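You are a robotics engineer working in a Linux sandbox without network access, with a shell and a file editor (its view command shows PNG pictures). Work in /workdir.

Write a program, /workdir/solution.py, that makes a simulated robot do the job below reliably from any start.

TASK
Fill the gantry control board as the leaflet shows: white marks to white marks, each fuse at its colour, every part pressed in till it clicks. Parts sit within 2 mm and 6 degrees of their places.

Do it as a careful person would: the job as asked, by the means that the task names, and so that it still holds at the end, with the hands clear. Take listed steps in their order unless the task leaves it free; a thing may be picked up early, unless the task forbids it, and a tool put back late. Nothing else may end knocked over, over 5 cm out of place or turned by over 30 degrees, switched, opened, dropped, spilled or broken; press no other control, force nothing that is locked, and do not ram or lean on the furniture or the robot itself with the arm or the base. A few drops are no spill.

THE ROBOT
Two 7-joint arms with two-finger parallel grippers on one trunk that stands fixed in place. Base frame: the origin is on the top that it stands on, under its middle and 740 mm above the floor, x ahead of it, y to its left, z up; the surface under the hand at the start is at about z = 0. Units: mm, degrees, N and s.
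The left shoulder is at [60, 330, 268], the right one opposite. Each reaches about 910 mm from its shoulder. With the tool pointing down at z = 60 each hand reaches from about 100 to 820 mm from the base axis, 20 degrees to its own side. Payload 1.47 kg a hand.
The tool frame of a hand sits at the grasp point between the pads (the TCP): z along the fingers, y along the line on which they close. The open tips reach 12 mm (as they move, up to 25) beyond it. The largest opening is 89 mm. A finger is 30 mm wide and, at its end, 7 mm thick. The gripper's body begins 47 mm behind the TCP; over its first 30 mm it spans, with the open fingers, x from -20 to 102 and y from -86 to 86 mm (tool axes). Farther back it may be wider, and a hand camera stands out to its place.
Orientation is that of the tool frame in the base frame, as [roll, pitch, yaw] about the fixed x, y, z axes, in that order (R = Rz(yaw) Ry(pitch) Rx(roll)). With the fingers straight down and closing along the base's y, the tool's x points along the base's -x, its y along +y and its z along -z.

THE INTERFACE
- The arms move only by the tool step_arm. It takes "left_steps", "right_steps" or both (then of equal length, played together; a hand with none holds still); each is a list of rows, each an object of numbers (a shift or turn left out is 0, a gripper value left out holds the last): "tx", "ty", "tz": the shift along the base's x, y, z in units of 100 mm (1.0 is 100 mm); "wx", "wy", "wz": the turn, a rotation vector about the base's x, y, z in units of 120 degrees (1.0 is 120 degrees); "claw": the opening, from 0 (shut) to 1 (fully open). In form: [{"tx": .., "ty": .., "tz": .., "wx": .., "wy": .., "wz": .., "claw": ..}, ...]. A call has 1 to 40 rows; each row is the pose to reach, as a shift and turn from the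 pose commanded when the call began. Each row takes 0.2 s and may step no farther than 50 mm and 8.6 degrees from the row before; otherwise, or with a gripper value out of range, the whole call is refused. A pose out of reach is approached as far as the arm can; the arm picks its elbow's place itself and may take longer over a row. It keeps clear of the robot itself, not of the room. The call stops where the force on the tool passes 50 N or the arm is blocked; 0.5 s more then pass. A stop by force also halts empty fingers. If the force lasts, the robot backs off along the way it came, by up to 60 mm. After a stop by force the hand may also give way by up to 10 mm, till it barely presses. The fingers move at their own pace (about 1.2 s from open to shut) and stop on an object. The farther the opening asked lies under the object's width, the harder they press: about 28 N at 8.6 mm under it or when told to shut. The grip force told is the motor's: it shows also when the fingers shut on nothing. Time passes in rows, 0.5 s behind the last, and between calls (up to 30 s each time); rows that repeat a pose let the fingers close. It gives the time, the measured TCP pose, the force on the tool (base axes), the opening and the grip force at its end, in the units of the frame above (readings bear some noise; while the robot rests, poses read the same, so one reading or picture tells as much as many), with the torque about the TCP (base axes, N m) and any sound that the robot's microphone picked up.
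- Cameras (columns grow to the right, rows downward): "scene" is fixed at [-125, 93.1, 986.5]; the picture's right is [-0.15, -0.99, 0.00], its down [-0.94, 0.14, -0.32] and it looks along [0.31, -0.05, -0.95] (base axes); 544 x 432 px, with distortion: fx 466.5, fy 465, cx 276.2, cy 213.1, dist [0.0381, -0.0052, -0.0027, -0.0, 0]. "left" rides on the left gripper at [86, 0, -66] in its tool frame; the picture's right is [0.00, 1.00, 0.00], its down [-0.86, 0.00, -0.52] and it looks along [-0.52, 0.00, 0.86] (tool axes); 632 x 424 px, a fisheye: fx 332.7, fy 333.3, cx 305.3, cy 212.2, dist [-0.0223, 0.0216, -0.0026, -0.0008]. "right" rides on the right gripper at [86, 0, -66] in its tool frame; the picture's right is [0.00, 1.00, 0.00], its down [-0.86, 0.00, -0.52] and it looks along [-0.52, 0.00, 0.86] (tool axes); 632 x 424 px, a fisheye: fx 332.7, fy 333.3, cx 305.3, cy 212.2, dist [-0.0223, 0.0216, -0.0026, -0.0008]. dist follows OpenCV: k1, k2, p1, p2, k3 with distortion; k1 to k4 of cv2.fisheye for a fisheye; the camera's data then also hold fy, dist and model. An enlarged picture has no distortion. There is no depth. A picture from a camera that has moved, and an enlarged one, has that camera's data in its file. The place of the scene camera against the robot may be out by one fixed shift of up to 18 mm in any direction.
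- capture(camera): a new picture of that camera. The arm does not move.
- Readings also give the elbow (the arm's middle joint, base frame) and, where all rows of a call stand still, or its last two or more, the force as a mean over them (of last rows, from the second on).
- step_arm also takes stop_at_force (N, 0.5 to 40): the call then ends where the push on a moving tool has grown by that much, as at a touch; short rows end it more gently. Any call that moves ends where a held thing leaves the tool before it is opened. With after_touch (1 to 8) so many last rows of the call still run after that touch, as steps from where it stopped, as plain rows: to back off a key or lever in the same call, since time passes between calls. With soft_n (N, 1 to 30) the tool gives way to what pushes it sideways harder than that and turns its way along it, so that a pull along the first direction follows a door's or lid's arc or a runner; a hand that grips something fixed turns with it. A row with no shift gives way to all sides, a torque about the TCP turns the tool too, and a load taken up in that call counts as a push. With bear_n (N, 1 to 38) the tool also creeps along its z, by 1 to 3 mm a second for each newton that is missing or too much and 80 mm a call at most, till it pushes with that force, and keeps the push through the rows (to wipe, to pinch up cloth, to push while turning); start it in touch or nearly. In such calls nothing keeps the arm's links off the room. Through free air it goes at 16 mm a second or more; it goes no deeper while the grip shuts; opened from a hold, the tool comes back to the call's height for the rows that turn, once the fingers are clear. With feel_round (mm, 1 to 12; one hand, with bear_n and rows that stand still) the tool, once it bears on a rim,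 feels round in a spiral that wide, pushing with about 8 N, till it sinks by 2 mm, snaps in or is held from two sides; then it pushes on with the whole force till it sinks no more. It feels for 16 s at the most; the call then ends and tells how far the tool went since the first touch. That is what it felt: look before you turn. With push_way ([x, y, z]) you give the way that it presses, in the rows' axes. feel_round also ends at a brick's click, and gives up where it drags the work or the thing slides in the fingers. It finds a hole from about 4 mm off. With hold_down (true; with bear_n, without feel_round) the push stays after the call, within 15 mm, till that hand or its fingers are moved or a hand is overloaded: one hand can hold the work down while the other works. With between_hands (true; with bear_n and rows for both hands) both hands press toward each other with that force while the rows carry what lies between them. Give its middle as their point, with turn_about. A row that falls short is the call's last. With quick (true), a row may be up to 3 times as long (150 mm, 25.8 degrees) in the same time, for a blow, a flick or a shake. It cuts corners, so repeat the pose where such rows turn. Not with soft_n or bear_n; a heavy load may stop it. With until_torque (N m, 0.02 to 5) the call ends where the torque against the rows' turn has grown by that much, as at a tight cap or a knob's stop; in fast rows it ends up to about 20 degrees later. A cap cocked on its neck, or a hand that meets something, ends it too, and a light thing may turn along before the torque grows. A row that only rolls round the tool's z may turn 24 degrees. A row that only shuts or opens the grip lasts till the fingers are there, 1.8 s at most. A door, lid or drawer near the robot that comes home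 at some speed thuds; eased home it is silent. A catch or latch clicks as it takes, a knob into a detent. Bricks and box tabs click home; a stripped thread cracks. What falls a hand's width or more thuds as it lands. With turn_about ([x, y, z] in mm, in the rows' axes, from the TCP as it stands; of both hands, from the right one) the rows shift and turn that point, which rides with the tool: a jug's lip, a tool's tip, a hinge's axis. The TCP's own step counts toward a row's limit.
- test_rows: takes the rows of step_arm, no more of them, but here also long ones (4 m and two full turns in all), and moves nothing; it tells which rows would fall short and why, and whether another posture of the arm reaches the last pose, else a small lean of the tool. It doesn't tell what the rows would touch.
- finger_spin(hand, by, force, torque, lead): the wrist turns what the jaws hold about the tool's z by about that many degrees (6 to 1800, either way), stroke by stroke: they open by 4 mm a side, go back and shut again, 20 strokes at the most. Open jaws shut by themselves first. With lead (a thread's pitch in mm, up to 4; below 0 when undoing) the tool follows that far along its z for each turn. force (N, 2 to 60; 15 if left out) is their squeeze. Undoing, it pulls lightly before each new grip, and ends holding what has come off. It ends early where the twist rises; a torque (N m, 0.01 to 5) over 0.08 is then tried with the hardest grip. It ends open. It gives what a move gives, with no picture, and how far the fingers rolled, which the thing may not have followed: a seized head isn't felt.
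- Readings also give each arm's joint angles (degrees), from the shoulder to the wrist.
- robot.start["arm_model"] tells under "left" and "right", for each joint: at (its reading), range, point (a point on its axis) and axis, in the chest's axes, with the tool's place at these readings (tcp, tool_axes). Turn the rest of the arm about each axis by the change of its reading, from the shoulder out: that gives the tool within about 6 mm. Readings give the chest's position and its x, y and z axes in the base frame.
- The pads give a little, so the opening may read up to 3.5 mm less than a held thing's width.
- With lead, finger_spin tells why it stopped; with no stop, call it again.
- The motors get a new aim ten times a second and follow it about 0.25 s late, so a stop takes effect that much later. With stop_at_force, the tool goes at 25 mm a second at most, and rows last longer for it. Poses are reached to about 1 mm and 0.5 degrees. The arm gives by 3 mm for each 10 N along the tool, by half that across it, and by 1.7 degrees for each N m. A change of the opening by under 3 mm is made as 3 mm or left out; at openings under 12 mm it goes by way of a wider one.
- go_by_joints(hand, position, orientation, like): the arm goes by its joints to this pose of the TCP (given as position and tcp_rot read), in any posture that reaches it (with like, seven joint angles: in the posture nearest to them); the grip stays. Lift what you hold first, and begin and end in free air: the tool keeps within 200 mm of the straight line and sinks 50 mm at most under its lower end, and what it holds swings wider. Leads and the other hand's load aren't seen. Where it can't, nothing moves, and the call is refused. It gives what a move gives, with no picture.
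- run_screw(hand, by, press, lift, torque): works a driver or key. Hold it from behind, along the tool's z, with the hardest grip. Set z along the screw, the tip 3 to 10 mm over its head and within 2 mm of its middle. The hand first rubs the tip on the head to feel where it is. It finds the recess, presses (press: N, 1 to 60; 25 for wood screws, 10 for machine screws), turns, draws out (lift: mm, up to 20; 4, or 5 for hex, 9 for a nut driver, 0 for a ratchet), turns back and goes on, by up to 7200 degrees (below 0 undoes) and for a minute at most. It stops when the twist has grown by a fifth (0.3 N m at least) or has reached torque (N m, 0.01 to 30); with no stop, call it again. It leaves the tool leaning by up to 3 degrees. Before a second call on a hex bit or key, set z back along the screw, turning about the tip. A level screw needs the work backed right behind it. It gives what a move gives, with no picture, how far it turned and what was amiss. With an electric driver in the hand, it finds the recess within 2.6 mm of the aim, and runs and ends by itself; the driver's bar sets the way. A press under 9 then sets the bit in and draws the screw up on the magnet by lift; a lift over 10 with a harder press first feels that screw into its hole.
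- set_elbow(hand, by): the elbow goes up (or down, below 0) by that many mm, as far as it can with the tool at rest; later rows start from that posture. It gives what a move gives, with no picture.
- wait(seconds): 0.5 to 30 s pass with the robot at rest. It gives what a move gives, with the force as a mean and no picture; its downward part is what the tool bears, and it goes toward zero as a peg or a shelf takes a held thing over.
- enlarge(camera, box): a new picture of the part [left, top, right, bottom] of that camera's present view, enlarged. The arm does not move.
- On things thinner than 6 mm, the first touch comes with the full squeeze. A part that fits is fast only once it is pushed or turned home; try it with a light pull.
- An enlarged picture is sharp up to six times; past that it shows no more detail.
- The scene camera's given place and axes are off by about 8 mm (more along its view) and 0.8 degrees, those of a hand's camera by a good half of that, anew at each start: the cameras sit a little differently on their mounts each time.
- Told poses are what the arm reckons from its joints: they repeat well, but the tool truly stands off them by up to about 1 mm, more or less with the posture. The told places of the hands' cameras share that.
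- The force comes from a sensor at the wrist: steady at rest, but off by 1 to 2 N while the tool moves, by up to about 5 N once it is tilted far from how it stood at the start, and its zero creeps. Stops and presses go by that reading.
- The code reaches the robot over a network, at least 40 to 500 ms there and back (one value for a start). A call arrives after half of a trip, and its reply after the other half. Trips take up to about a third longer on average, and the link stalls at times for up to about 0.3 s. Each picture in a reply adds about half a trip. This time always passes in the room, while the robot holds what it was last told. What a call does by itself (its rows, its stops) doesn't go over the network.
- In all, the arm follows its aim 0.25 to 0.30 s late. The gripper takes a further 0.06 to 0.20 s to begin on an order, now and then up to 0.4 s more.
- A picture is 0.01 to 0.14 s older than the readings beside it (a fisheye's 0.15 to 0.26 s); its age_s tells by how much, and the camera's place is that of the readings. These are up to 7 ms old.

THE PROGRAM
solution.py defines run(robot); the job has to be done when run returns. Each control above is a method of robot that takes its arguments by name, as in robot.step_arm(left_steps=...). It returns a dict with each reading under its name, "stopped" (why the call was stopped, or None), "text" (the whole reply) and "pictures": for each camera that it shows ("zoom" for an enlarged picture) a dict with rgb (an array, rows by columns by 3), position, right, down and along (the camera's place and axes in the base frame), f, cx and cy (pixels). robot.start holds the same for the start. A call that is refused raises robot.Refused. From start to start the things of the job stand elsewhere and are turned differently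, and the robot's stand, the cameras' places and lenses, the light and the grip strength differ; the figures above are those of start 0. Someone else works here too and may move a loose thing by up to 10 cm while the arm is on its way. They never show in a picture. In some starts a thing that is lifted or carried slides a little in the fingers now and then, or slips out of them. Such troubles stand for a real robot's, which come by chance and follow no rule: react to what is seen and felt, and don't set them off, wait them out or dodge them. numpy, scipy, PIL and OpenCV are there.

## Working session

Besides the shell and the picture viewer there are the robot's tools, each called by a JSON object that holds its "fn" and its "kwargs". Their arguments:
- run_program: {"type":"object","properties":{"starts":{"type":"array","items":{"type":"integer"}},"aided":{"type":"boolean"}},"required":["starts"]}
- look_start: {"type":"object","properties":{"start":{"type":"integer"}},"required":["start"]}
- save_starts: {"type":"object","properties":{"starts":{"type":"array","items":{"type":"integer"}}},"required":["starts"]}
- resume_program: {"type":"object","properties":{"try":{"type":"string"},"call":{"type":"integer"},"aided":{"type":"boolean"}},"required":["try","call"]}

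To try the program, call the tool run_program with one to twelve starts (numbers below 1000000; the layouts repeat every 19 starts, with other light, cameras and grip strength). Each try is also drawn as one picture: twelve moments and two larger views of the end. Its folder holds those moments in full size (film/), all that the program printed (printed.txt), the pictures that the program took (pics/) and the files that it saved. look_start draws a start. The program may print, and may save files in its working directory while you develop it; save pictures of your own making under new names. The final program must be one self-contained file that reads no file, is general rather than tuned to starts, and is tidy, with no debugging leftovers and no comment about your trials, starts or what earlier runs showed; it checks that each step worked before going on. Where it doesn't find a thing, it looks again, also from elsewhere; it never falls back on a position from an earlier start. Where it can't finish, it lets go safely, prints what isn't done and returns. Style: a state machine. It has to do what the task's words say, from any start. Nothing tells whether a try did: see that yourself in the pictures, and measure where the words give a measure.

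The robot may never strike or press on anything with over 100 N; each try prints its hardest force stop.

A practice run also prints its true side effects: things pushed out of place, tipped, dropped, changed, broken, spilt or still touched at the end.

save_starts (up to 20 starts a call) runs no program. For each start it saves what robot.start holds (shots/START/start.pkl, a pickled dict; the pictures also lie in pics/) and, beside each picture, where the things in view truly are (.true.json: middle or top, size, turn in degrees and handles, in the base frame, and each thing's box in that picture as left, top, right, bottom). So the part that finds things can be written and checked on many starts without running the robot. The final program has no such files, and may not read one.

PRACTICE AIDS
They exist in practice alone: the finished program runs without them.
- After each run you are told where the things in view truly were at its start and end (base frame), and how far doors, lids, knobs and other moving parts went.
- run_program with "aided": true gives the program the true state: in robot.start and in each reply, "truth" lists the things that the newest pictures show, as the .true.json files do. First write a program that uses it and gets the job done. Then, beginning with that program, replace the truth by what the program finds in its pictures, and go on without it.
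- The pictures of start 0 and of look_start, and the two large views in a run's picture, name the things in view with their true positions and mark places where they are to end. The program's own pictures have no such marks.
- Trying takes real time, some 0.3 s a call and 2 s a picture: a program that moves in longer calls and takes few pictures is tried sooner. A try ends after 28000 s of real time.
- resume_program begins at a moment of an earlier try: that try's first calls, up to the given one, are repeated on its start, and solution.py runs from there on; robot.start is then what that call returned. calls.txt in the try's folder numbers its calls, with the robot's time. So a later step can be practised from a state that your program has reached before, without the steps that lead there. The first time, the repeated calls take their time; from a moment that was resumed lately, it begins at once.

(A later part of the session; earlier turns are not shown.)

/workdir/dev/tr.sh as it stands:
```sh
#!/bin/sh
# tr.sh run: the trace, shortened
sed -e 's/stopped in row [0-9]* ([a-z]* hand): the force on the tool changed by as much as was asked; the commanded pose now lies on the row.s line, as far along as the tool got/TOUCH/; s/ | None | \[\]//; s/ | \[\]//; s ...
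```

```bash
cd /workdir; dev/tr.sh 031_start49 | grep -v "{} pos" | grep -n "MOTOR Z" | head -3; dev/tr.sh 031_start49 | grep -v "{} pos" | awk '/MOTOR Z/{f=1} f' | head -150 | cut -c1-230
```

```text
120:[S57 c253 t=349 real=518] locate MOTOR Z
122:[S58 c259 t=357 real=527] approach MOTOR Z
124:[S59 c262 t=364 real=533] aim MOTOR Z
[S57 c253 t=349 real=518] locate MOTOR Z
 inspect [492.64 -273.7 12.] (([491.7 , -273.25, 12.6]), ([0., 0., 1.]), 0.62)
[S58 c259 t=357 real=527] approach MOTOR Z
 plan [491.7 -273.25 11.98] ('right', 0.4, 'hold0 w13 +13 z[0. -0. -1.] x[0. 1. -0.] tip[0. -0.01 5.03] A235')
[S59 c262 t=364 real=533] aim MOTOR Z
 followed#58 terminal block worth 0.75 sup 0.85 moved [-0.1 0.12 0.05] turned [-0. -0.05 0.38]
[S60 c264 t=366 real=535] pick MOTOR Z
 #267 right {'saf': 4.0} pos [491.2, -273.6, 38.0] F [0.1, 0.2, -0.1] w 26.0 g 0.1
 TROUBLE the right hand was stopped in row 5 (right hand): the held thing left the tool; the commanded pose is now the measured one
[S61 c270 t=372 real=541] recover MOTOR Z
[S62 c274 t=376 real=544] search MOTOR Z
[S63 c277 t=379 real=549] locate MOTOR Z
 inspect [490.2 -274.63 12.] (([491.05, -273.43, 12.25]), ([0.02, -0. , 1.]), 0.63)
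[S64 c283 t=386 real=558] approach MOTOR Z
 plan [491.05 -273.43 12.] ('right', 0.4, 'hold0 w13 +13 z[0. 0. -1.] x[0. 1. 0.] tip[0. 0. 5.01] A235')
[S65 c286 t=392 real=562] aim MOTOR Z
 followed#62 terminal block worth 0.00 sup 0.00 moved [0. 0. 0.] turned [0. 0. 0.]
[S66 c288 t=393 real=564] search MOTOR Z
[S67 c291 t=396 real=569] locate MOTOR Z
 inspect [550.86 -280.64 6.45] (([551.37, -280.38, 7.19]), ([1., 0., -0.]), 0.55)
[S68 c297 t=404 real=584] approach MOTOR Z
 plan [551.37 -280.38 6.53] ('right', 5.0, 'hold1 w22 +13 z[-1. 0. 0.] x[0. 0. 1.] tip[-4.5 0. -9.5] A56')
[S69 c300 t=413 real=595] aim MOTOR Z
 followed#66 terminal block worth 0.62 sup 0.81 moved [0.6 0.53 0.02] turned [-0.05 0.6 -0.07]
[S70 c302 t=414 real=597] pick MOTOR Z
 #305 right {'saf': 4.0} pos [538.7, -282.9, 27.0] F [0.1, 0.3, 0.1] w 34.8 g 0.1
[S71 c308 t=421 real=602] route MOTOR Z
 held#67 terminal block worth 0.58 sup 0.83 moved [-0.02 -0.21 -0.02] turned [0.01 0.47 -0.04]
 meeting hold1 w22 +13 z[-1. 0. -0.01] x[-0.01 0. 1.] tip[-4.43 0.2 -9.49] A56 -> hold0 w13 +11 z[0. 0. -1.] x[0. 1. 0.] tip[0. 0. 8.66] A176 [('right', ([290.2 , -164.91, 89.32]), ([0. , 0.7 , -0.71])), ('left', ([290., -120., 10
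[S72 c310 t=422 real=606] pass_over MOTOR Z
 followed#68 terminal block worth 0.55 sup 0.91 moved [0.57 -0.22 0.18] turned [0.11 -1.86 0.29]
 #320 left {'saf': 4.0} pos [290.4, -119.8, 105.0] F [2.2, -0.3, 0.7] w 24.0 g 0.2
[S73 c323 t=441 real=627] route MOTOR Z
 held#69 terminal block worth 0.39 sup 0.82 moved [0.01 -0.26 0.03] turned [0.18 -0.14 -0.16]
[S74 c325 t=442 real=629] insert MOTOR Z
 REFUSED go_by_joints left it found no way there; n from [290.4 -119.5 104.6] [57. 8. 3. 137. 110. 22. -43.] to [389.2 68.53 113.22] [39. 1. -0. 137. -0. 42. 129.]
 held#70 terminal block worth 0.27 sup 0.77 moved [-0.07 -0.25 0.02] turned [0.03 -0.06 -0.12]
 goal [401. 28.94 55.31] from here [1.52 0.29 -17.99 -0.33 -0.1 -0.07] hold0 w13 +11 z[0. 0. -1.] x[0. 1. 0.] tip[0.25 0.09 8.34] A176
 held#71 terminal block worth 0.30 sup 0.79 moved [-0.04 -0.26 0.03] turned [0.08 -0.05 -0.14]
 goal [401.32 28.97 55.23] from here [-0.01 -0.32 -12.37 -0.29 -0.15 -0.09] hold0 w13 +11 z[0. 0. -1.] x[0. 1. 0.] tip[0.25 0.12 8.37] A176
 #336 left {'bear_n': 28, 'push_way': [-0.0, -0.0, -1.0], 'feel_round': 3} pos [400.9, 29.2, 56.3] F [0.0, 1.0, 1.0] w 12.8 g 28.0 | stopped in row 3 (left hand): it sank and bears again, or is held from two sides; the commanded p
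[S75 c336 t=460 real=651] release MOTOR Z
[S76 c339 t=462 real=653] verify MOTOR Z
 height#72 0.819501114218574
[S77 c341 t=463 real=655] choose MOTOR Z
[S78 c341 t=463 real=655] locate 2200 uF
 inspect [232.91 3.44 8.86] (([232.03, 0.75, 8.77]), ([0.94, 0.35, -0.01]), 0.57)
[S79 c348 t=474 real=669] approach 2200 uF
 plan [232.03 0.75 9.19] ('left', 4.7, 'hold1 w18 +13 z[-0.94 -0.35 0.01] x[0.01 0. 1.] tip[-6.86 -2.59 -1.93] A78')
[S80 c352 t=508 real=777] aim 2200 uF
 followed#75 capacitor worth 0.71 sup 0.84 moved [0.27 0.13 -0.1] turned [-0.06 0.2 1.92]
[S81 c354 t=509 real=779] pick 2200 uF
 #357 left {'saf': 4.0} pos [219.1, 8.0, 25.5] F [1.2, 1.1, 1.1] w 30.8 g 0.0
[S82 c360 t=516 real=784] route 2200 uF
 held#76 capacitor worth 0.40 sup 0.78 moved [0.1 -0.77 0.15] turned [6.89 0.14 -0.25]
 meeting hold1 w18 +13 z[-0.97 -0.24 0.01] x[0.01 0.01 1.] tip[-8.37 -1.34 -2.59] A78 -> hold1 w18 +11 z[0. 0. -1.] x[-0. -1. 0.] tip[0. 0. 15.41] A93 [('left', ([289.67, -77.68, 86.18]), ([-0.02, -0.71, -0.7])), ('right', ([290.,
[S83 c362 t=517 real=792] pass_over 2200 uF
 followed#77 capacitor worth 0.29 sup 0.89 moved [-0.03 -0.33 0.27] turned [-1.11 0.24 -7.28]
 #372 right {'saf': 4.0} pos [290.0, -120.7, 105.6] F [-0.2, 0.5, -0.5] w 28.0 g 0.1
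[S84 c375 t=537 real=813] route 2200 uF
 held#78 capacitor worth 0.53 sup 0.88 moved [-1.03 -0.2 0.41] turned [0.31 -0.44 0.9]
[S85 c377 t=538 real=816] insert 2200 uF
 held#79 capacitor worth 0.59 sup 0.90 moved [-0.44 -0.19 0.53] turned [0.2 -0.06 -0.21]
 goal [377.19 -15.4 63.39] from here [-0.79 -1.19 -16.62 -0.29 -0.14 -0.41] hold1 w18 +11 z[-0. -0.01 -1.] x[0.14 -0.99 0.01] tip[0.07 -1.78 16.99] A78
 held#80 capacitor worth 0.61 sup 0.91 moved [-0.18 -0.17 0.21] turned [0.2 0.01 -0.11]
 goal [377.1 -15.53 63.72] from here [0.3 -0.24 -10.78 -0.24 -0.17 -0.03] hold1 w18 +11 z[-0. -0.01 -1.] x[0.14 -0.99 0.01] tip[0.11 -1.95 17.21] A78
 #387 right {'bear_n': 28, 'push_way': [-0.0, -0.0, -1.0], 'feel_round': 3} pos [374.4, -15.2, 63.4] F [2.1, 1.5, -4.7] w 17.6 g 27.8 | stopped in row 3 (right hand): it sank and bears again, or is held from two sides; the command
 held#81 capacitor worth 0.58 sup 0.91 moved [-0.6 -0.15 -0.88] turned [0.07 -0.55 -4.34]
 goal [376.75 -15.89 62.86] from here [-0.84 2.3 -0.56 3.19 0.03 -0.83] hold1 w18 +11 z[0. -0.02 -1.] x[0.06 -1. 0.02] tip[0. -2.52 16.36] A93
[S86 c389 t=564 real=849] release 2200 uF
[S87 c392 t=567 real=851] verify 2200 uF
 height#82 1.6584771503304054
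[S88 c394 t=568 real=853] press 2200 uF
 #397 right {'saf': 4.0} pos [379.6, -12.2, 79.2] F [0.9, 0.0, 3.4] w 0.0 g 21.8
 TROUBLE the right hand ends 3 mm from its aim
[S89 c397 t=575 real=858] recover 2200 uF
[S90 c397 t=575 real=858] verify 2200 uF
 height#83 2.2400476194065675
[S91 c399 t=576 real=861] press 2200 uF
 #402 right {'saf': 4.0} pos [378.1, -13.5, 79.2] F [0.5, 0.1, 0.4] w 0.0 g 22.5 | TOUCH
 #403 right {'bear_n': 30, 'push_way': [-0.0, -0.0, -1.0], 'soft_n': 4} pos [378.8, -13.0, 77.6] F [-2.5, -2.1, 30.6] w 0.0 g 21.8 | None | snap
[S92 c405 t=588 real=874] verify 2200 uF
 height#84 0.7518142709474738
[S93 c407 t=590 real=876] choose 2200 uF
[S94 c407 t=590 real=876] locate 20 A
 inspect [374.29 -194.99 19.33] (([375.66, -193.84, 18.83]), ([0., -0., 1.]), 0.6)
[S95 c413 t=598 real=887] approach 20 A
 plan [375.66 -193.84 18.83] ('right', 0.3, 'hold1 w5.4 +13 z[-0. 0. -1.] x[1. 0. -0.] tip[-0. 0. 4.91] A142')
[S96 c415 t=604 real=890] aim 20 A
 followed#87 yellow fuse worth 0.45 sup 0.88 moved [-0.64 0.45 -0.04] turned [-0.08 -0.01 -0.25]
[S97 c417 t=605 real=892] pick 20 A
 #420 right {'saf': 4.0} pos [375.2, -193.4, 45.3] F [0.5, 0.2, -0.2] w 18.0 g 0.1
[S98 c423 t=612 real=899] route 20 A
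 held#88 yellow fuse worth 0.27 sup 0.81 moved [0.04 -0.17 0.06] turned [-0.01 0.02 -0.02]
[S99 c425 t=613 real=901] insert 20 A
 held#89 yellow fuse worth 0.21 sup 0.73 moved [0.08 -0.1 0.06] turned [-0. 0. -0.01]
 goal [295.27 -34.06 50.53] from here [0.7 -0.36 -17.08 0.1 0.22 0.02] hold1 w5.4 +13 z[-0. 0. -1.] x[1. -0. -0.] tip[0.08 -0.1 5.21] A142
 held#90 yellow fuse worth 0.20 sup 0.74 moved [-0.04 -0.24 -0.01] turned [-0. 0. -0.01]
 goal [295.36 -34.23 50.39] from here [0.22 0.47 -11.61 0.09 0.21 0.05] hold1 w5.4 +13 z[-0. 0. -1.] x[1. -0. -0.] tip[0.11 -0.24 5.2] A142
 #434 right {'bear_n': 28, 'push_way': [-0.0, -0.0, -1.0], 'feel_round': 3} pos [294.5, -33.9, 50.0] F [0.2, 0.1, 1.1] w 5.2 g 26.0 | stopped in row 3 (right hand): it sank and bears again, or is held from two sides; the commanded
[S100 c434 t=625 real=917] release 20 A
[S101 c437 t=628 real=919] verify 20 A
 height#91 0.44781828354989406
[S102 c439 t=629 real=921] choose 20 A
[S103 c439 t=629 real=921] locate 15 A
 inspect [543.4 -213.98 2.64] (([544.37, -213.83, 2.88]), ([-0., 1., -0.]), 0.76)
[S104 c446 t=636 real=933] approach 15 A
 plan [544.37 -213.83 2.75] ('right', 12.0, 'hold2 w19.85 +13 z[0. -1. 0.] x[-1. -0. 0.] tip[-6. -2.18 3.] A74')
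[S105 c450 t=645 real=943] aim 15 A
 followed#94 blue fuse worth 0.47 sup 0.79 moved [-0.11 0.31 0.04] turned [0.02 -0.02 -0.13]
[S106 c452 t=646 real=945] pick 15 A
 #455 right {'saf': 4.0} pos [546.7, -218.6, 24.8] F [1.3, 0.2, 1.3] w 33.2 g 0.3
[S107 c458 t=653 real=951] route 15 A
 held#95 blue fuse worth 0.46 sup 0.86 moved [-0.15 0.17 -0.12] turned [0.13 -0.02 -0.2]
[S108 c460 t=654 real=953] lay_down 15 A
 #464 right {'saf': 4.0} pos [184.1, -43.4, 25.4] F [1.0, 0.3, 0.8] w 19.6 g 27.6 | stopped in row 10 (right hand): the force on the tool passed its limit at 50 N (the readings are from after the stop); the commanded pose is now t
[S109 c467 t=667 real=967] locate 15 A
 inspect [189.9 -43.17 3.03] (([189.8 , -42.86, 2.84]), ([0., 1., -0.]), 0.68)
[S110 c475 t=675 real=976] approach 15 A
 plan [189.8 -42.86 2.77] ('left', 6.6, 'hold0 w19 +13 z[0. -1. 0.] x[0. 0. 1.] tip[0. -2.25 -10.99] A18')
[S111 c479 t=688 real=988] aim 15 A
 followed#98 blue fuse worth 0.81 sup 0.90 moved [0.22 -0.1 -0.03] turned [-0. -0.09 0.03]
[S112 c481 t=689 real=990] pick 15 A
 #484 left {'saf': 4.0} pos [189.9, -29.1, 24.6] F [0.4, 0.7, 1.1] w 32.4 g 0.2 | TOUCH
[S113 c488 t=697 real=995] route 15 A
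 held#99 blue fuse worth 0.56 sup 0.72 moved [-0.14 -0.58 -0.13] turned [0.08 0.41 -0.2]
 meeting hold0 w19 +13 z[-0. -1. -0.] x[-0. -0. 1.] tip[-0.54 -2.12 -10.85] A19 -> hold1 w5.4 +11 z[0. 0. -1.] x[-1. 0. 0.] tip[0. 0. 7.53] A101 [('left', ([289.5 , -73.56, 91.03]), ([-0. , -0.71, -0.71])), ('right', ([290., -120.
[S114 c490 t=698 real=998] pass_over 15 A
 followed#100 blue fuse worth 0.29 sup 0.98 moved [-0.19 0.37 0.3] turned [-0.94 0.37 -1.81]
 #500 right {'saf': 4.0} pos [289.7, -119.4, 106.1] F [0.0, 0.4, -0.2] w 16.8 g 0.0
[S115 c503 t=720 real=1022] route 15 A
 held#101 blue fuse worth 0.01 sup 0.80 moved [-0.1 -0.02 -0.08] turned [-0.01 0. -0.]
[S116 c505 t=721 real=1024] insert 15 A
 held#102 blue fuse worth 0.16 sup 0.85 moved [-0.07 -0.2 -0.04] turned [-0. 0.01 -0.01]
 goal [294.68 -3.9 52.65] from here [-0.43 0.11 -16.95 -0.05 0.05 0.07] hold1 w5.4 +11 z[0. -0. -1.] x[-1. 0. -0.] tip[-0.41 0.2 7.32] A101
 held#103 blue fuse worth 0.12 sup 0.85 moved [0.01 -0.15 0.06] turned [-0.01 0.01 -0.01]
 goal [294.53 -3.87 52.61] from here [0.32 0.18 -11.59 -0.06 0.06 0.07] hold1 w5.4 +11 z[0. -0. -1.] x[-1. 0. -0.] tip[-0.39 0.15 7.39] A101
 #515 right {'bear_n': 28, 'push_way': [-0.0, -0.0, -1.0], 'feel_round': 3} pos [296.3, -4.3, 51.9] F [0.0, -0.5, 1.3] w 5.6 g 26.8 | stopped in row 3 (right hand): it sank and bears again, or is held from two sides; the commanded
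[S117 c515 t=748 real=1057] release 15 A
[S118 c518 t=751 real=1059] verify 15 A
 height#104 1.1506177922080219
[S119 c520 t=752 real=1061] choose 15 A
[S120 c520 t=752 real=1061] locate 10 A
 inspect [481.84 -139.68 2.64] (([480.83, -140.82, 2.72]), ([-0., 1., -0.]), 0.62)
[S121 c528 t=762 real=1072] approach 10 A
 plan [480.83 -140.82 2.72] ('left', 7.2, 'hold0 w19 +13 z[0. -1. 0.] x[0. 0. 1.] tip[0. -2.19 -11.] A18')
[S122 c532 t=774 real=1085] aim 10 A
 followed#107 red fuse worth 0.78 sup 0.90 moved [-0.11 -0.35 -0.04] turned [0.1 -0.07 -0.01]
[S123 c534 t=775 real=1087] pick 10 A
 #537 left {'saf': 4.0} pos [494.3, -140.6, 24.6] F [0.7, 0.6, 1.6] w 32.0 g 0.0
```

```bash
cd /workdir; dev/tr.sh 031_start56 | grep -v "{} pos" | head -12 | cut -c1-230;  dev/tr.sh 031_start56 | grep -v "{} pos" | awk '/locate 20 A/{f=1} /locate 10 A/{f=0} f' | head -150 | cut -c1-200
```

```text
[S0 c0 t=0 real=0] begin None
[S1 c2 t=2 real=1] survey None
 TROUBLE the board is not in sight
[S2 c40 t=47 real=55] recover None
[S3 c40 t=47 real=55] begin None
[S4 c42 t=50 real=57] survey None
[S5 c116 t=143 real=308] choose None
[S6 c116 t=143 real=308] locate PROCESSOR
[S7 c116 t=143 real=308] approach PROCESSOR
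 plan [152.42 425.01 9.67] ('left', 12.9, 'hold1 w12 +13 z[-0.6 0. -0.8] x[0.8 0. -0.6] tip[-3.16 0. 15.66] A38')
[S8 c119 t=179 real=337] aim PROCESSOR
 followed#33 processor worth 0.44 sup 0.85 moved [0.14 0.72 -0.13] turned [-0.01 0.7 0.06]
[S92 c405 t=602 real=914] locate 20 A
 inspect [314.04 -109.39 2.67] (([313.54, -109.75, 3.07]), ([-0., 1., -0.]), 0.71)
[S93 c413 t=613 real=926] approach 20 A
 plan [313.54 -109.75 2.75] ('right', 10.0, 'hold0 w19 +13 z[0. -1. 0.] x[0. -0. -1.] tip[0. -2.17 6.51] A63')
[S94 c416 t=623 real=939] aim 20 A
 followed#85 yellow fuse worth 0.68 sup 0.90 moved [0.39 0.14 0.02] turned [0.01 -0.32 -0.03]
[S95 c418 t=624 real=941] pick 20 A
 #421 right {'saf': 4.0} pos [311.8, -106.5, 40.0] F [0.5, 1.0, 1.2] w 32.4 g 0.0 | TOUCH
 TROUBLE the right fingers met something 14 mm early
[S96 c422 t=628 real=943] recover 20 A
[S97 c422 t=628 real=943] locate 20 A
 inspect [313.93 -109.6 2.77] (([313.85, -109.72, 2.61]), ([-0., 1., -0.]), 0.73)
[S98 c429 t=634 real=953] approach 20 A
 plan [313.85 -109.72 2.72] ('right', 10.0, 'hold0 w19 +13 z[0. -1. 0.] x[0. 0. 1.] tip[0. -2.17 6.5] A63')
[S99 c432 t=647 real=969] aim 20 A
 followed#88 yellow fuse worth 0.82 sup 0.92 moved [0.15 0.13 0.04] turned [-0.17 0.39 -0.03]
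[S100 c434 t=648 real=971] pick 20 A
 #437 right {'saf': 4.0} pos [311.3, -107.6, 38.5] F [-0.2, 0.0, -0.5] w 32.4 g 0.1 | TOUCH
 TROUBLE the right fingers met something 13 mm early
[S101 c438 t=652 real=974] recover 20 A
[S102 c438 t=652 real=974] locate 20 A
 inspect [314.01 -109.58 2.77] (([314.11, -109.67, 2.41]), ([0., 1., 0.]), 0.73)
[S103 c446 t=660 real=984] approach 20 A
 plan [314.11 -109.67 2.71] ('left', 10.2, 'hold0 w19 +13 z[0. -1. -0.] x[0. 0. -1.] tip[0. -2.17 6.49] A63')
[S104 c451 t=674 real=997] aim 20 A
 followed#91 yellow fuse worth 0.75 sup 0.90 moved [1.35 0.77 -0.01] turned [0.03 0.32 -0.01]
[S105 c453 t=675 real=998] pick 20 A
 #456 left {'saf': 4.0} pos [312.7, -107.0, 24.8] F [-0.6, 0.7, 0.8] w 31.7 g 0.1 | TOUCH
[S106 c460 t=683 real=1005] route 20 A
 held#92 yellow fuse worth 0.56 sup 0.88 moved [-0.21 0.01 -0.07] turned [0.04 0.22 -0.03]
[S107 c462 t=684 real=1007] lay_down 20 A
 #465 left {'saf': 4.0} pos [187.1, 94.6, 25.2] F [-0.4, 0.9, 0.8] w 18.7 g 27.0 | TOUCH
[S108 c468 t=694 real=1017] locate 20 A
 inspect [188.68 97.31 2.39] (([188.44, 97.27, 2.76]), ([0., 1., -0.]), 0.78)
[S109 c475 t=703 real=1025] approach 20 A
 plan [188.44 97.27 2.73] ('right', 6.7, 'hold0 w19 +13 z[0. -1. 0.] x[0. -0. -1.] tip[0. -2.21 -11.] A18')
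[S110 c480 t=719 real=1041] aim 20 A
 followed#95 yellow fuse worth 0.81 sup 0.89 moved [-0.52 -0.4 0.02] turned [-0. -0.28 -0.06]
[S111 c482 t=720 real=1044] pick 20 A
 #485 right {'saf': 4.0} pos [195.6, 108.4, 24.9] F [0.0, -0.1, 0.2] w 32.4 g 0.1 | TOUCH
[S112 c489 t=729 real=1051] route 20 A
 held#96 yellow fuse worth 0.69 sup 0.77 moved [-0.29 -0.06 -0.26] turned [0.17 0.04 -0.18]
 meeting hold0 w19 +13 z[0. -1. 0.] x[0. -0. -1.] tip[0.11 -2.23 -11.2] A15 -> hold1 w5.4 +11 z[0. 0. -1.] x[-1. 0. 0.] tip[0. 0. 6.96] A122 [('right', ([289.96, -166.31, 91.01]), ([-0. , 0.71, -0.71]
[S113 c491 t=730 real=1054] pass_over 20 A
 followed#97 yellow fuse worth 0.48 sup 1.00 moved [0.66 -0.22 -0.51] turned [0.46 0.83 0.01]
 #501 left {'saf': 4.0} pos [290.7, -119.5, 104.6] F [1.3, 1.2, -0.5] w 16.1 g 0.1
[S114 c504 t=749 real=1074] route 20 A
 held#98 yellow fuse worth 0.17 sup 0.86 moved [0.05 -0.06 0.] turned [-0.01 0.02 -0.01]
[S115 c506 t=750 real=1077] insert 20 A
 held#99 yellow fuse worth 0.18 sup 0.89 moved [0.21 -0.12 0.16] turned [-0.01 0.03 -0.01]
 goal [296.4 67.06 52.2] from here [0.78 -0.24 -16.6 -0.14 0.09 -0.15] hold1 w5.4 +11 z[0. -0. -1.] x[-1. 0. -0.] tip[0.22 0.12 7.24] A101
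 held#100 yellow fuse worth 0.19 sup 0.90 moved [0. -0.03 0.] turned [-0.01 0.01 -0.01]
 goal [296.13 66.94 52.22] from here [-0.09 -0.03 -10.98 -0.14 0.1 -0.16] hold1 w5.4 +11 z[0. -0. -1.] x[-1. 0. -0.] tip[0.23 0.03 7.24] A101
 #516 left {'bear_n': 28, 'push_way': [-0.0, -0.0, -1.0], 'feel_round': 3} pos [296.8, 66.7, 51.7] F [-0.8, 1.2, 1.3] w 5.3 g 27.0 | stopped in row 3 (left hand): it sank and bears again, or is held f
[S116 c516 t=768 real=1097] release 20 A
[S117 c519 t=771 real=1099] verify 20 A
 height#101 0.5786758817450326
[S118 c521 t=772 real=1101] choose 20 A
[S119 c521 t=772 real=1101] locate 15 A
 inspect [330.57 -30.99 2.71] (([330.31, -30.83, 9.93]), ([0. , 0.67, -0.74]), 0.59)
[S120 c528 t=782 real=1114] approach 15 A
 plan [330.31 -30.83 9.19] ('right', 7.3, 'hold0 w19 +13 z[0. -0.81 0.58] x[0. -0.58 -0.81] tip[0. -10.38 -7.59] A15')
[S121 c530 t=790 real=1124] aim 15 A
 followed#104 blue fuse worth 0.47 sup 0.91 moved [-0.22 0.17 -0.02] turned [-0.05 0.15 -0.31]
[S122 c532 t=791 real=1126] pick 15 A
 #535 right {'saf': 4.0} pos [338.0, -35.2, 38.9] F [-1.0, -0.4, 0.0] w 31.9 g 0.3 | TOUCH
 TROUBLE the right fingers met something 4 mm early
[S123 c536 t=795 real=1129] recover 15 A
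[S124 c536 t=795 real=1129] locate 15 A
 inspect [330.09 -30.66 9.17] (([330.24, -30.58, 9.13]), ([0. , 0.67, -0.74]), 0.63)
[S125 c542 t=801 real=1139] approach 15 A
 plan [330.24 -30.58 9.17] ('right', 7.3, 'hold0 w19 +13 z[0. -0.81 0.58] x[0. 0.58 0.81] tip[0. -10.37 -7.6] A15')
[S126 c544 t=812 real=1152] aim 15 A
 followed#107 blue fuse worth 0.70 sup 0.91 moved [-0.09 -0.32 0.04] turned [-0.01 0.1 -0.12]
[S127 c546 t=813 real=1154] pick 15 A
 #549 right {'saf': 4.0} pos [337.6, -35.1, 38.9] F [-0.8, -0.6, 0.6] w 31.9 g 0.5 | TOUCH
 TROUBLE the right fingers met something 4 mm early
[S128 c550 t=818 real=1157] recover 15 A
[S129 c550 t=818 real=1157] locate 15 A
 inspect [330.15 -30.9 9.21] (([330.57, -30.8 , 9.32]), ([-0. , 0.67, -0.74]), 0.61)
[S130 c557 t=824 real=1167] approach 15 A
 plan [330.57 -30.8 9.2] ('left', 7.7, 'hold0 w19 +13 z[0. -0.81 0.59] x[0. -0.59 -0.81] tip[0. -10.46 -7.53] A15')
[S131 c562 t=838 real=1179] aim 15 A
 followed#110 blue fuse worth 0.45 sup 0.92 moved [1.09 0.84 -0.02] turned [-0.28 0.13 -0.12]
[S132 c564 t=839 real=1181] pick 15 A
 #567 left {'saf': 4.0} pos [338.9, -35.3, 38.8] F [-0.2, 0.6, 0.4] w 31.9 g 0.1 | TOUCH
 TROUBLE the left fingers met something 4 mm early
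[S133 c568 t=844 real=1184] recover 15 A
[S134 c568 t=844 real=1184] locate 15 A
 inspect [331.66 -29.96 9.18] (([330.36, -30.6 , 9.45]), ([-0. , 0.65, -0.76]), 0.71)
[S135 c576 t=854 real=1196] approach 15 A
 plan [330.36 -30.6 9.28] ('left', 7.8, 'hold0 w19 +13 z[0. -0.8 0.6] x[0. 0.6 0.8] tip[0. -10.8 -7.27] A15')
[S136 c580 t=868 real=1208] aim 15 A
 followed#113 blue fuse worth 0.68 sup 0.89 moved [1.11 0.71 0.02] turned [-0.03 -0.04 0.03]
[S137 c582 t=869 real=1210] pick 15 A
 #585 left {'saf': 4.0} pos [339.4, -34.5, 38.8] F [-0.3, 0.6, 0.2] w 31.9 g 0.0 | TOUCH
 TROUBLE the left fingers met something 4 mm early
[S138 c586 t=874 real=1213] recover 15 A
[S139 c586 t=874 real=1213] locate 15 A
 inspect [331.47 -29.89 9.31] (([330.49, -30.81, 9.53]), ([-0. , 0.68, -0.73]), 0.72)
[S140 c594 t=884 real=1226] approach 15 A
 plan [330.49 -30.81 9.13] ('right', 7.9, 'hold0 w19 +13 z[0. -0.92 0.39] x[0. -0.39 -0.92] tip[0. -9.46 -8.49] A20')
[S141 c597 t=897 real=1238] aim 15 A
 followed#116 blue fuse worth 0.65 sup 0.96 moved [-0.18 0.08 -0.03] turned [0.21 0.04 0.06]
[S142 c599 t=898 real=1240] pick 15 A
 #602 right {'saf': 4.0} pos [333.8, -32.8, 36.2] F [-2.3, -0.8, 0.2] w 31.9 g 0.7 | TOUCH
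[S143 c606 t=906 real=1246] route 15 A
 held#117 blue fuse worth 0.53 sup 0.95 moved [-0.21 0.06 -0.16] turned [0.07 -0.35 -0.01]
 meeting hold0 w19 +13 z[0. -0.92 0.39] x[0. -0.39 -0.92] tip[-0.05 -5.8 -11.43] A3 -> hold1 w5.4 +11 z[0. 0. -1.] x[-1. 0. 0.] tip[0. 0. 4.9] A142 [('right', ([290.08, -112.34, 94.79]), ([-0. , 0.8 ,
[S144 c608 t=907 real=1248] pass_over 15 A
 followed#118 blue fuse worth 0.49 sup 0.99 moved [1.13 -0.58 -0.5] turned [0.43 0.44 0.34]
 #618 left {'saf': 4.0} pos [290.3, -61.0, 104.4] F [2.0, 1.5, -0.9] w 16.1 g 0.1
[S145 c621 t=927 real=1271] route 15 A
 held#119 blue fuse worth 0.18 sup 0.82 moved [-0.11 -0.05 -0.26] turned [-0.01 0.05 -0.01]
[S146 c623 t=928 real=1273] insert 15 A
 held#120 blue fuse worth 0.06 sup 0.84 moved [0.22 -0.07 0.07] turned [-0.01 -0.02 -0.01]
 goal [296.54 96.83 49.51] from here [0.54 -0.03 -16.69 0.19 -0.02 0.03] hold1 w5.4 +11 z[0. -0. -1.] x[-1. 0. -0.] tip[0.57 0.07 4.37] A162
 held#121 blue fuse worth 0.05 sup 0.78 moved [0.06 0.03 -0.05] turned [-0.02 -0.02 -0.01]
 goal [296.52 96.91 49.43] from here [0.42 -0.12 -11.47 0.16 -0.02 0.02] hold1 w5.4 +11 z[0. -0. -1.] x[-1. 0. -0.] tip[0.63 -0.03 4.32] A162
 #633 left {'bear_n': 28, 'push_way': [-0.0, -0.0, -1.0], 'feel_round': 3} pos [297.1, 98.1, 48.7] F [-0.5, 0.7, 0.8] w 5.3 g 26.5 | stopped in row 3 (left hand): it sank and bears again, or is held f
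[S147 c633 t=950 real=1303] release 15 A
[S148 c636 t=953 real=1305] verify 15 A
 height#122 -0.05394782278922827
[S149 c638 t=954 real=1307] choose 15 A
```

```bash
cd /workdir; dev/tr.sh 031_start41 | grep -v "{} pos" | awk '/S131 /{f=1} f' | head -130 | cut -c1-200
```

```text
[S131 c593 t=888 real=1172] locate MOTOR Z
 inspect [326.06 130.4 18.46] None
[S132 c600 t=912 real=1193] locate MOTOR Z
 inspect [229.68 102.97 19.] None
[S133 c606 t=919 real=1203] locate MOTOR Z
 inspect [359.09 -64.82 19.] None
[S134 c613 t=929 real=1214] locate MOTOR Z
 inspect [226.02 49.94 19.] None
[S135 c620 t=941 real=1226] locate MOTOR Z
[S136 c620 t=941 real=1226] survey MOTOR Z
[S137 c657 t=988 real=1286] locate MOTOR Z
 inspect [305.75 144.9 18.48] None
[S138 c664 t=1011 real=1305] locate MOTOR Z
 inspect [216.72 -372.93 7.] None
[S139 c671 t=1023 real=1315] locate MOTOR Z
 inspect [227.8 151.98 19.] None
[S140 c678 t=1033 real=1324] locate MOTOR Z
 inspect [225.55 -19.74 19.] None
[S141 c685 t=1045 real=1335] locate MOTOR Z
[S142 c685 t=1045 real=1335] survey MOTOR Z
[S143 c685 t=1045 real=1335] give_up MOTOR Z
[S144 c685 t=1045 real=1335] choose MOTOR Z
[S145 c685 t=1045 real=1335] locate 2200 uF
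 inspect [406.97 -267.25 9.06] (([404.97, -267.22, 9.26]), ([1. , -0.02, 0.]), 0.5)
[S146 c691 t=1053 real=1344] approach 2200 uF
 plan [404.97 -267.22 9.03] ('right', 4.7, 'hold1 w18 +13 z[-1. 0.02 -0.] x[0. -0. -1.] tip[-6.99 0.12 -2.02] A78')
[S147 c694 t=1073 real=1366] aim 2200 uF
 followed#161 capacitor worth 0.50 sup 0.82 moved [0.05 -0.21 0.22] turned [0.13 0.12 -0.14]
[S148 c696 t=1074 real=1368] pick 2200 uF
 #699 right {'saf': 4.0} pos [419.3, -267.9, 27.3] F [0.6, 0.3, 0.4] w 30.8 g 0.1
[S149 c702 t=1081 real=1374] route 2200 uF
 held#162 capacitor worth 0.38 sup 0.84 moved [-0.31 0.09 -0.51] turned [0.01 -0.06 0.2]
 meeting hold1 w18 +13 z[-1. 0.02 -0.] x[0. 0. -1.] tip[-7.63 0.27 -1.98] A78 -> hold1 w18 +11 z[0. 0. -1.] x[-0. -1. 0.] tip[0. 0. 15.87] A93 [('right', ([289.84, -162.61, 87.03]), ([0.02, 0.7 , -0.7
[S150 c704 t=1082 real=1377] pass_over 2200 uF
 followed#163 capacitor worth 0.26 sup 0.60 moved [1.62 4.63 0.51] turned [2.02 -2.49 0.17]
 TROUBLE the capacitor has slid in the right hand
[S151 c712 t=1095 real=1390] recover 2200 uF
[S152 c713 t=1096 real=1390] route 2200 uF
 held#164 capacitor worth 0.31 sup 0.81 moved [-0.52 0.17 1.11] turned [2.04 1.24 -0.51]
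 meeting hold1 w18 +13 z[-1. -0.02 0.02] x[-0.02 -0.01 -1.] tip[-6.85 -0.08 -2.35] A78 -> hold1 w18 +11 z[0. 0. -1.] x[-0. -1. 0.] tip[0. 0. 15.41] A93 [('right', ([290.39, -43.48, 87.26]), ([-0.02, 0
[S153 c715 t=1097 real=1394] pass_over 2200 uF
 followed#165 capacitor worth 0.40 sup 0.90 moved [0.02 0.77 -1.06] turned [-1.07 -1.46 1.17]
 #726 left {'saf': 4.0} pos [290.0, 1.1, 103.5] F [0.3, 0.4, 0.0] w 28.8 g 0.0
[S154 c729 t=1119 real=1418] route 2200 uF
 held#166 capacitor worth 0.55 sup 0.92 moved [-0.5 0.07 0.31] turned [0.19 0.45 -1.05]
[S155 c731 t=1120 real=1420] insert 2200 uF
 held#167 capacitor worth 0.62 sup 0.91 moved [-0.36 0.07 0.4] turned [0.06 0.07 0.05]
 goal [326.58 -14.72 62.79] from here [-1.41 -0.75 -16.3 -0.1 -0.01 -0.17] hold1 w18 +11 z[-0. 0.01 -1.] x[-0.04 -1. -0.01] tip[0.05 -0.66 16.4] A93
 held#168 capacitor worth 0.60 sup 0.90 moved [-0.13 0.03 0.19] turned [0.06 0.05 0.08]
 goal [326.7 -14.7 62.86] from here [-0.82 0.24 -11.03 -0.12 0.05 -0.09] hold1 w18 +11 z[-0. 0.01 -1.] x[-0.03 -1. -0.01] tip[0.01 -0.79 16.59] A93
 #741 left {'bear_n': 28, 'push_way': [-0.0, -0.0, -1.0], 'feel_round': 3} pos [326.8, -13.4, 58.8] F [-0.5, 0.5, 0.7] w 17.6 g 28.1 | stopped in row 3 (left hand): it sank and bears again, or is held
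[S156 c741 t=1145 real=1451] release 2200 uF
[S157 c744 t=1148 real=1454] verify 2200 uF
 height#169 0.260847681077216
[S158 c746 t=1149 real=1455] choose 2200 uF
[S159 c746 t=1149 real=1455] locate 20 A
 inspect [236.7 -133.76 9.47] (([236.21, -133.32, 10.13]), ([1., -0., -0.]), 0.69)
[S160 c753 t=1160 real=1466] approach 20 A
 plan [236.21 -133.32 9.53] ('right', 6.6, 'hold1 w5.4 +13 z[-0.98 0. -0.21] x[-0.21 0. 0.98] tip[6.89 0. -9.93] A24')
[S161 c756 t=1170 real=1475] aim 20 A
 followed#172 yellow fuse worth 0.79 sup 0.94 moved [-0.12 0.27 0.11] turned [-0.65 0.01 -0.1]
[S162 c758 t=1171 real=1477] pick 20 A
 #761 right {'saf': 4.0} pos [233.7, -140.4, 41.0] F [0.9, 0.4, 0.4] w 18.3 g 0.0
 TROUBLE the right hand was stopped in row 5 (right hand): the held thing left the tool; the commanded pose is now the measured one
[S163 c764 t=1177 real=1482] recover 20 A
[S164 c768 t=1182 real=1485] search 20 A
[S165 c771 t=1185 real=1490] locate 20 A
 inspect [234.34 -139.27 9.43] (([233.83, -137.98, 10.47]), ([1. , 0.01, 0.]), 0.64)
[S166 c777 t=1193 real=1499] approach 20 A
 plan [233.83 -137.98 9.53] ('right', 7.2, 'hold1 w5.4 +13 z[-0.98 0. -0.21] x[-0.21 0. 0.98] tip[8.1 0. -9.66] A19')
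[S167 c779 t=1200 real=1505] aim 20 A
 followed#176 yellow fuse worth 0.75 sup 0.92 moved [-0.13 0.42 0.13] turned [0.47 -0.02 0.19]
[S168 c781 t=1201 real=1507] pick 20 A
 #784 right {'saf': 4.0} pos [230.0, -144.2, 41.3] F [0.8, 0.1, 0.4] w 18.1 g 0.0
 TROUBLE the right hand was stopped in row 5 (right hand): the held thing left the tool; the commanded pose is now the measured one
[S169 c787 t=1208 real=1513] recover 20 A
[S170 c791 t=1212 real=1516] search 20 A
[S171 c794 t=1215 real=1521] locate 20 A
 inspect [234.76 -134.78 9.4] (([231.36, -140.18, 10.66]), ([1., 0., 0.]), 0.63)
[S172 c800 t=1224 real=1529] approach 20 A
 plan [231.36 -140.18 9.51] ('right', 7.9, 'hold1 w5.4 +13 z[-0.98 0. -0.21] x[-0.21 0. 0.98] tip[9. 0. -9.47] A15')
[S173 c802 t=1230 real=1535] aim 20 A
 followed#180 yellow fuse worth 0.76 sup 0.94 moved [-0.1 0.76 0.12] turned [0.35 -0.04 0.09]
[S174 c804 t=1231 real=1537] pick 20 A
 #807 right {'saf': 4.0} pos [227.9, -145.7, 42.3] F [0.9, 0.3, 0.3] w 18.1 g 0.0
[S175 c810 t=1238 real=1544] route 20 A
 held#181 yellow fuse worth 0.59 sup 0.94 moved [-0.05 -0.03 -0.03] turned [-0.28 -0.05 0.13]
 meeting hold1 w5.4 +13 z[-0.98 -0. -0.21] x[-0.21 -0. 0.98] tip[8.76 0.1 -9.59] A17 -> hold1 w5.4 +11 z[0.21 0. -0.98] x[-0.98 0. -0.21] tip[-0.13 0. 7.1] A111 [('right', ([290.22, -51.04, 95.86]), (
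[S176 c812 t=1240 real=1547] pass_over 20 A
 followed#182 yellow fuse worth 0.32 sup 0.92 moved [-0.15 0.73 -0.62] turned [-0.57 0.37 0.33]
 #822 left {'saf': 4.0} pos [290.9, 0.7, 104.9] F [0.6, 0.7, 0.2] w 16.4 g 0.0
[S177 c825 t=1259 real=1570] route 20 A
 held#183 yellow fuse worth 0.33 sup 0.85 moved [0.07 -0.02 -0.02] turned [0.02 -0.02 0.02]
[S178 c827 t=1260 real=1572] insert 20 A
 held#184 yellow fuse worth 0.22 sup 0.77 moved [0.21 -0.03 0.09] turned [0.02 -0.03 0.01]
 goal [240.14 -33.73 51.28] from here [-4.85 -0.78 -15.86 -0.02 -0.13 -0.2] hold1 w5.4 +11 z[0.21 0. -0.98] x[-0.98 -0. -0.21] tip[0.55 0.03 6.77] A118
 held#185 yellow fuse worth 0.25 sup 0.84 moved [0.04 0.01 -0.05] turned [0.02 -0.02 0.01]
 goal [240.02 -33.58 51.27] from here [-2.71 -1.02 -10.5 -0.01 -0.13 -0.2] hold1 w5.4 +11 z[0.21 0. -0.98] x[-0.98 -0. -0.21] tip[0.6 -0.01 6.72] A118
 #837 left {'bear_n': 28, 'push_way': [-0.0, -0.0, -1.0], 'feel_round': 3} pos [240.3, -33.8, 50.5] F [0.0, 1.1, 1.4] w 5.2 g 26.4 | stopped in row 3 (left hand): it sank and bears again, or is held f
[S179 c837 t=1283 real=1604] release 20 A
[S180 c840 t=1286 real=1607] verify 20 A
 height#186 0.22623570798419967
[S181 c842 t=1288 real=1609] choose 20 A
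[S182 c842 t=1288 real=1609] locate 15 A
 inspect [435.89 -14.7 2.68] (([434.26, -15.78, 2.35]), ([0., 1., -0.]), 0.6)
[S183 c849 t=1296 real=1619] approach 15 A
 plan [434.26 -15.78 2.73] ('left', 6.8, 'hold0 w19 +13 z[0. -1. 0.] x[0. 0. 1.] tip[0. -2.19 -11.] A18')
[S184 c853 t=1308 real=1631] aim 15 A
 followed#189 blue fuse worth 0.82 sup 0.91 moved [-0.26 1.24 -0.03] turned [-0.04 -0.08 -0.]
[S185 c855 t=1309 real=1633] pick 15 A
 #858 left {'saf': 4.0} pos [446.0, -6.5, 24.1] F [0.2, 0.4, 0.1] w 32.1 g 0.0 | TOUCH
[S186 c862 t=1318 real=1641] route 15 A
 held#190 blue fuse worth 0.68 sup 0.86 moved [0.19 0.01 0.13] turned [-0.09 0.61 0.46]
 meeting hold0 w19 +13 z[0. -1. -0.01] x[0.01 -0.01 1.] tip[-0.11 -2.6 -11.64] A15 -> hold1 w5.4 +11 z[0. 0. -1.] x[-1. 0. 0.] tip[0. 0. 6.78] A122 [('left', ([289.85, 46.01, 90.78]), ([0. , -0.7 , -0
[S187 c864 t=1319 real=1645] pass_over 15 A
 followed#191 blue fuse worth 0.36 sup 0.93 moved [0.51 -0.98 0.51] turned [-0.11 -0.29 -0.36]
 #873 right {'saf': 4.0} pos [290.5, -1.6, 105.5] F [0.4, -0.1, 0.5] w 16.8 g 0.0
[S188 c876 t=1340 real=1670] route 15 A
 held#192 blue fuse worth 0.05 sup 0.78 moved [-0.06 -0.01 -0.2] turned [-0.01 -0.05 -0.01]
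[S189 c878 t=1341 real=1672] insert 15 A
 held#193 blue fuse worth 0.14 sup 0.87 moved [0.04 -0.15 -0.03] turned [-0.01 -0.01 -0.02]
 goal [245.01 -4.64 51.91] from here [-0.58 0.61 -16.89 -0.1 0.05 0.18] hold1 w5.4 +11 z[-0. -0. -1.] x[-1. 0. 0.] tip[0.15 0.15 6.75] A122
 held#194 blue fuse worth 0.14 sup 0.77 moved [0.03 0.05 -0.01] turned [-0. -0.02 -0.]
 goal [245.19 -4.74 52.22] from here [0.11 -0.18 -10.97 -0.12 0.03 0.18] hold1 w5.4 +11 z[-0. -0. -1.] x[-1. 0. 0.] tip[0.18 -0.05 6.73] A122
 #888 right {'bear_n': 28, 'push_way': [-0.0, -0.0, -1.0], 'feel_round': 3} pos [245.5, -4.2, 51.4] F [0.1, -0.9, 1.6] w 5.2 g 27.0 | stopped in row 3 (right hand): it sank and bears again, or is held
[S190 c888 t=1362 real=1700] release 15 A
[S191 c891 t=1365 real=1703] verify 15 A
 height#195 0.1979088954092254
[S192 c893 t=1366 real=1704] choose 15 A
[S193 c893 t=1366 real=1704] locate 10 A
```

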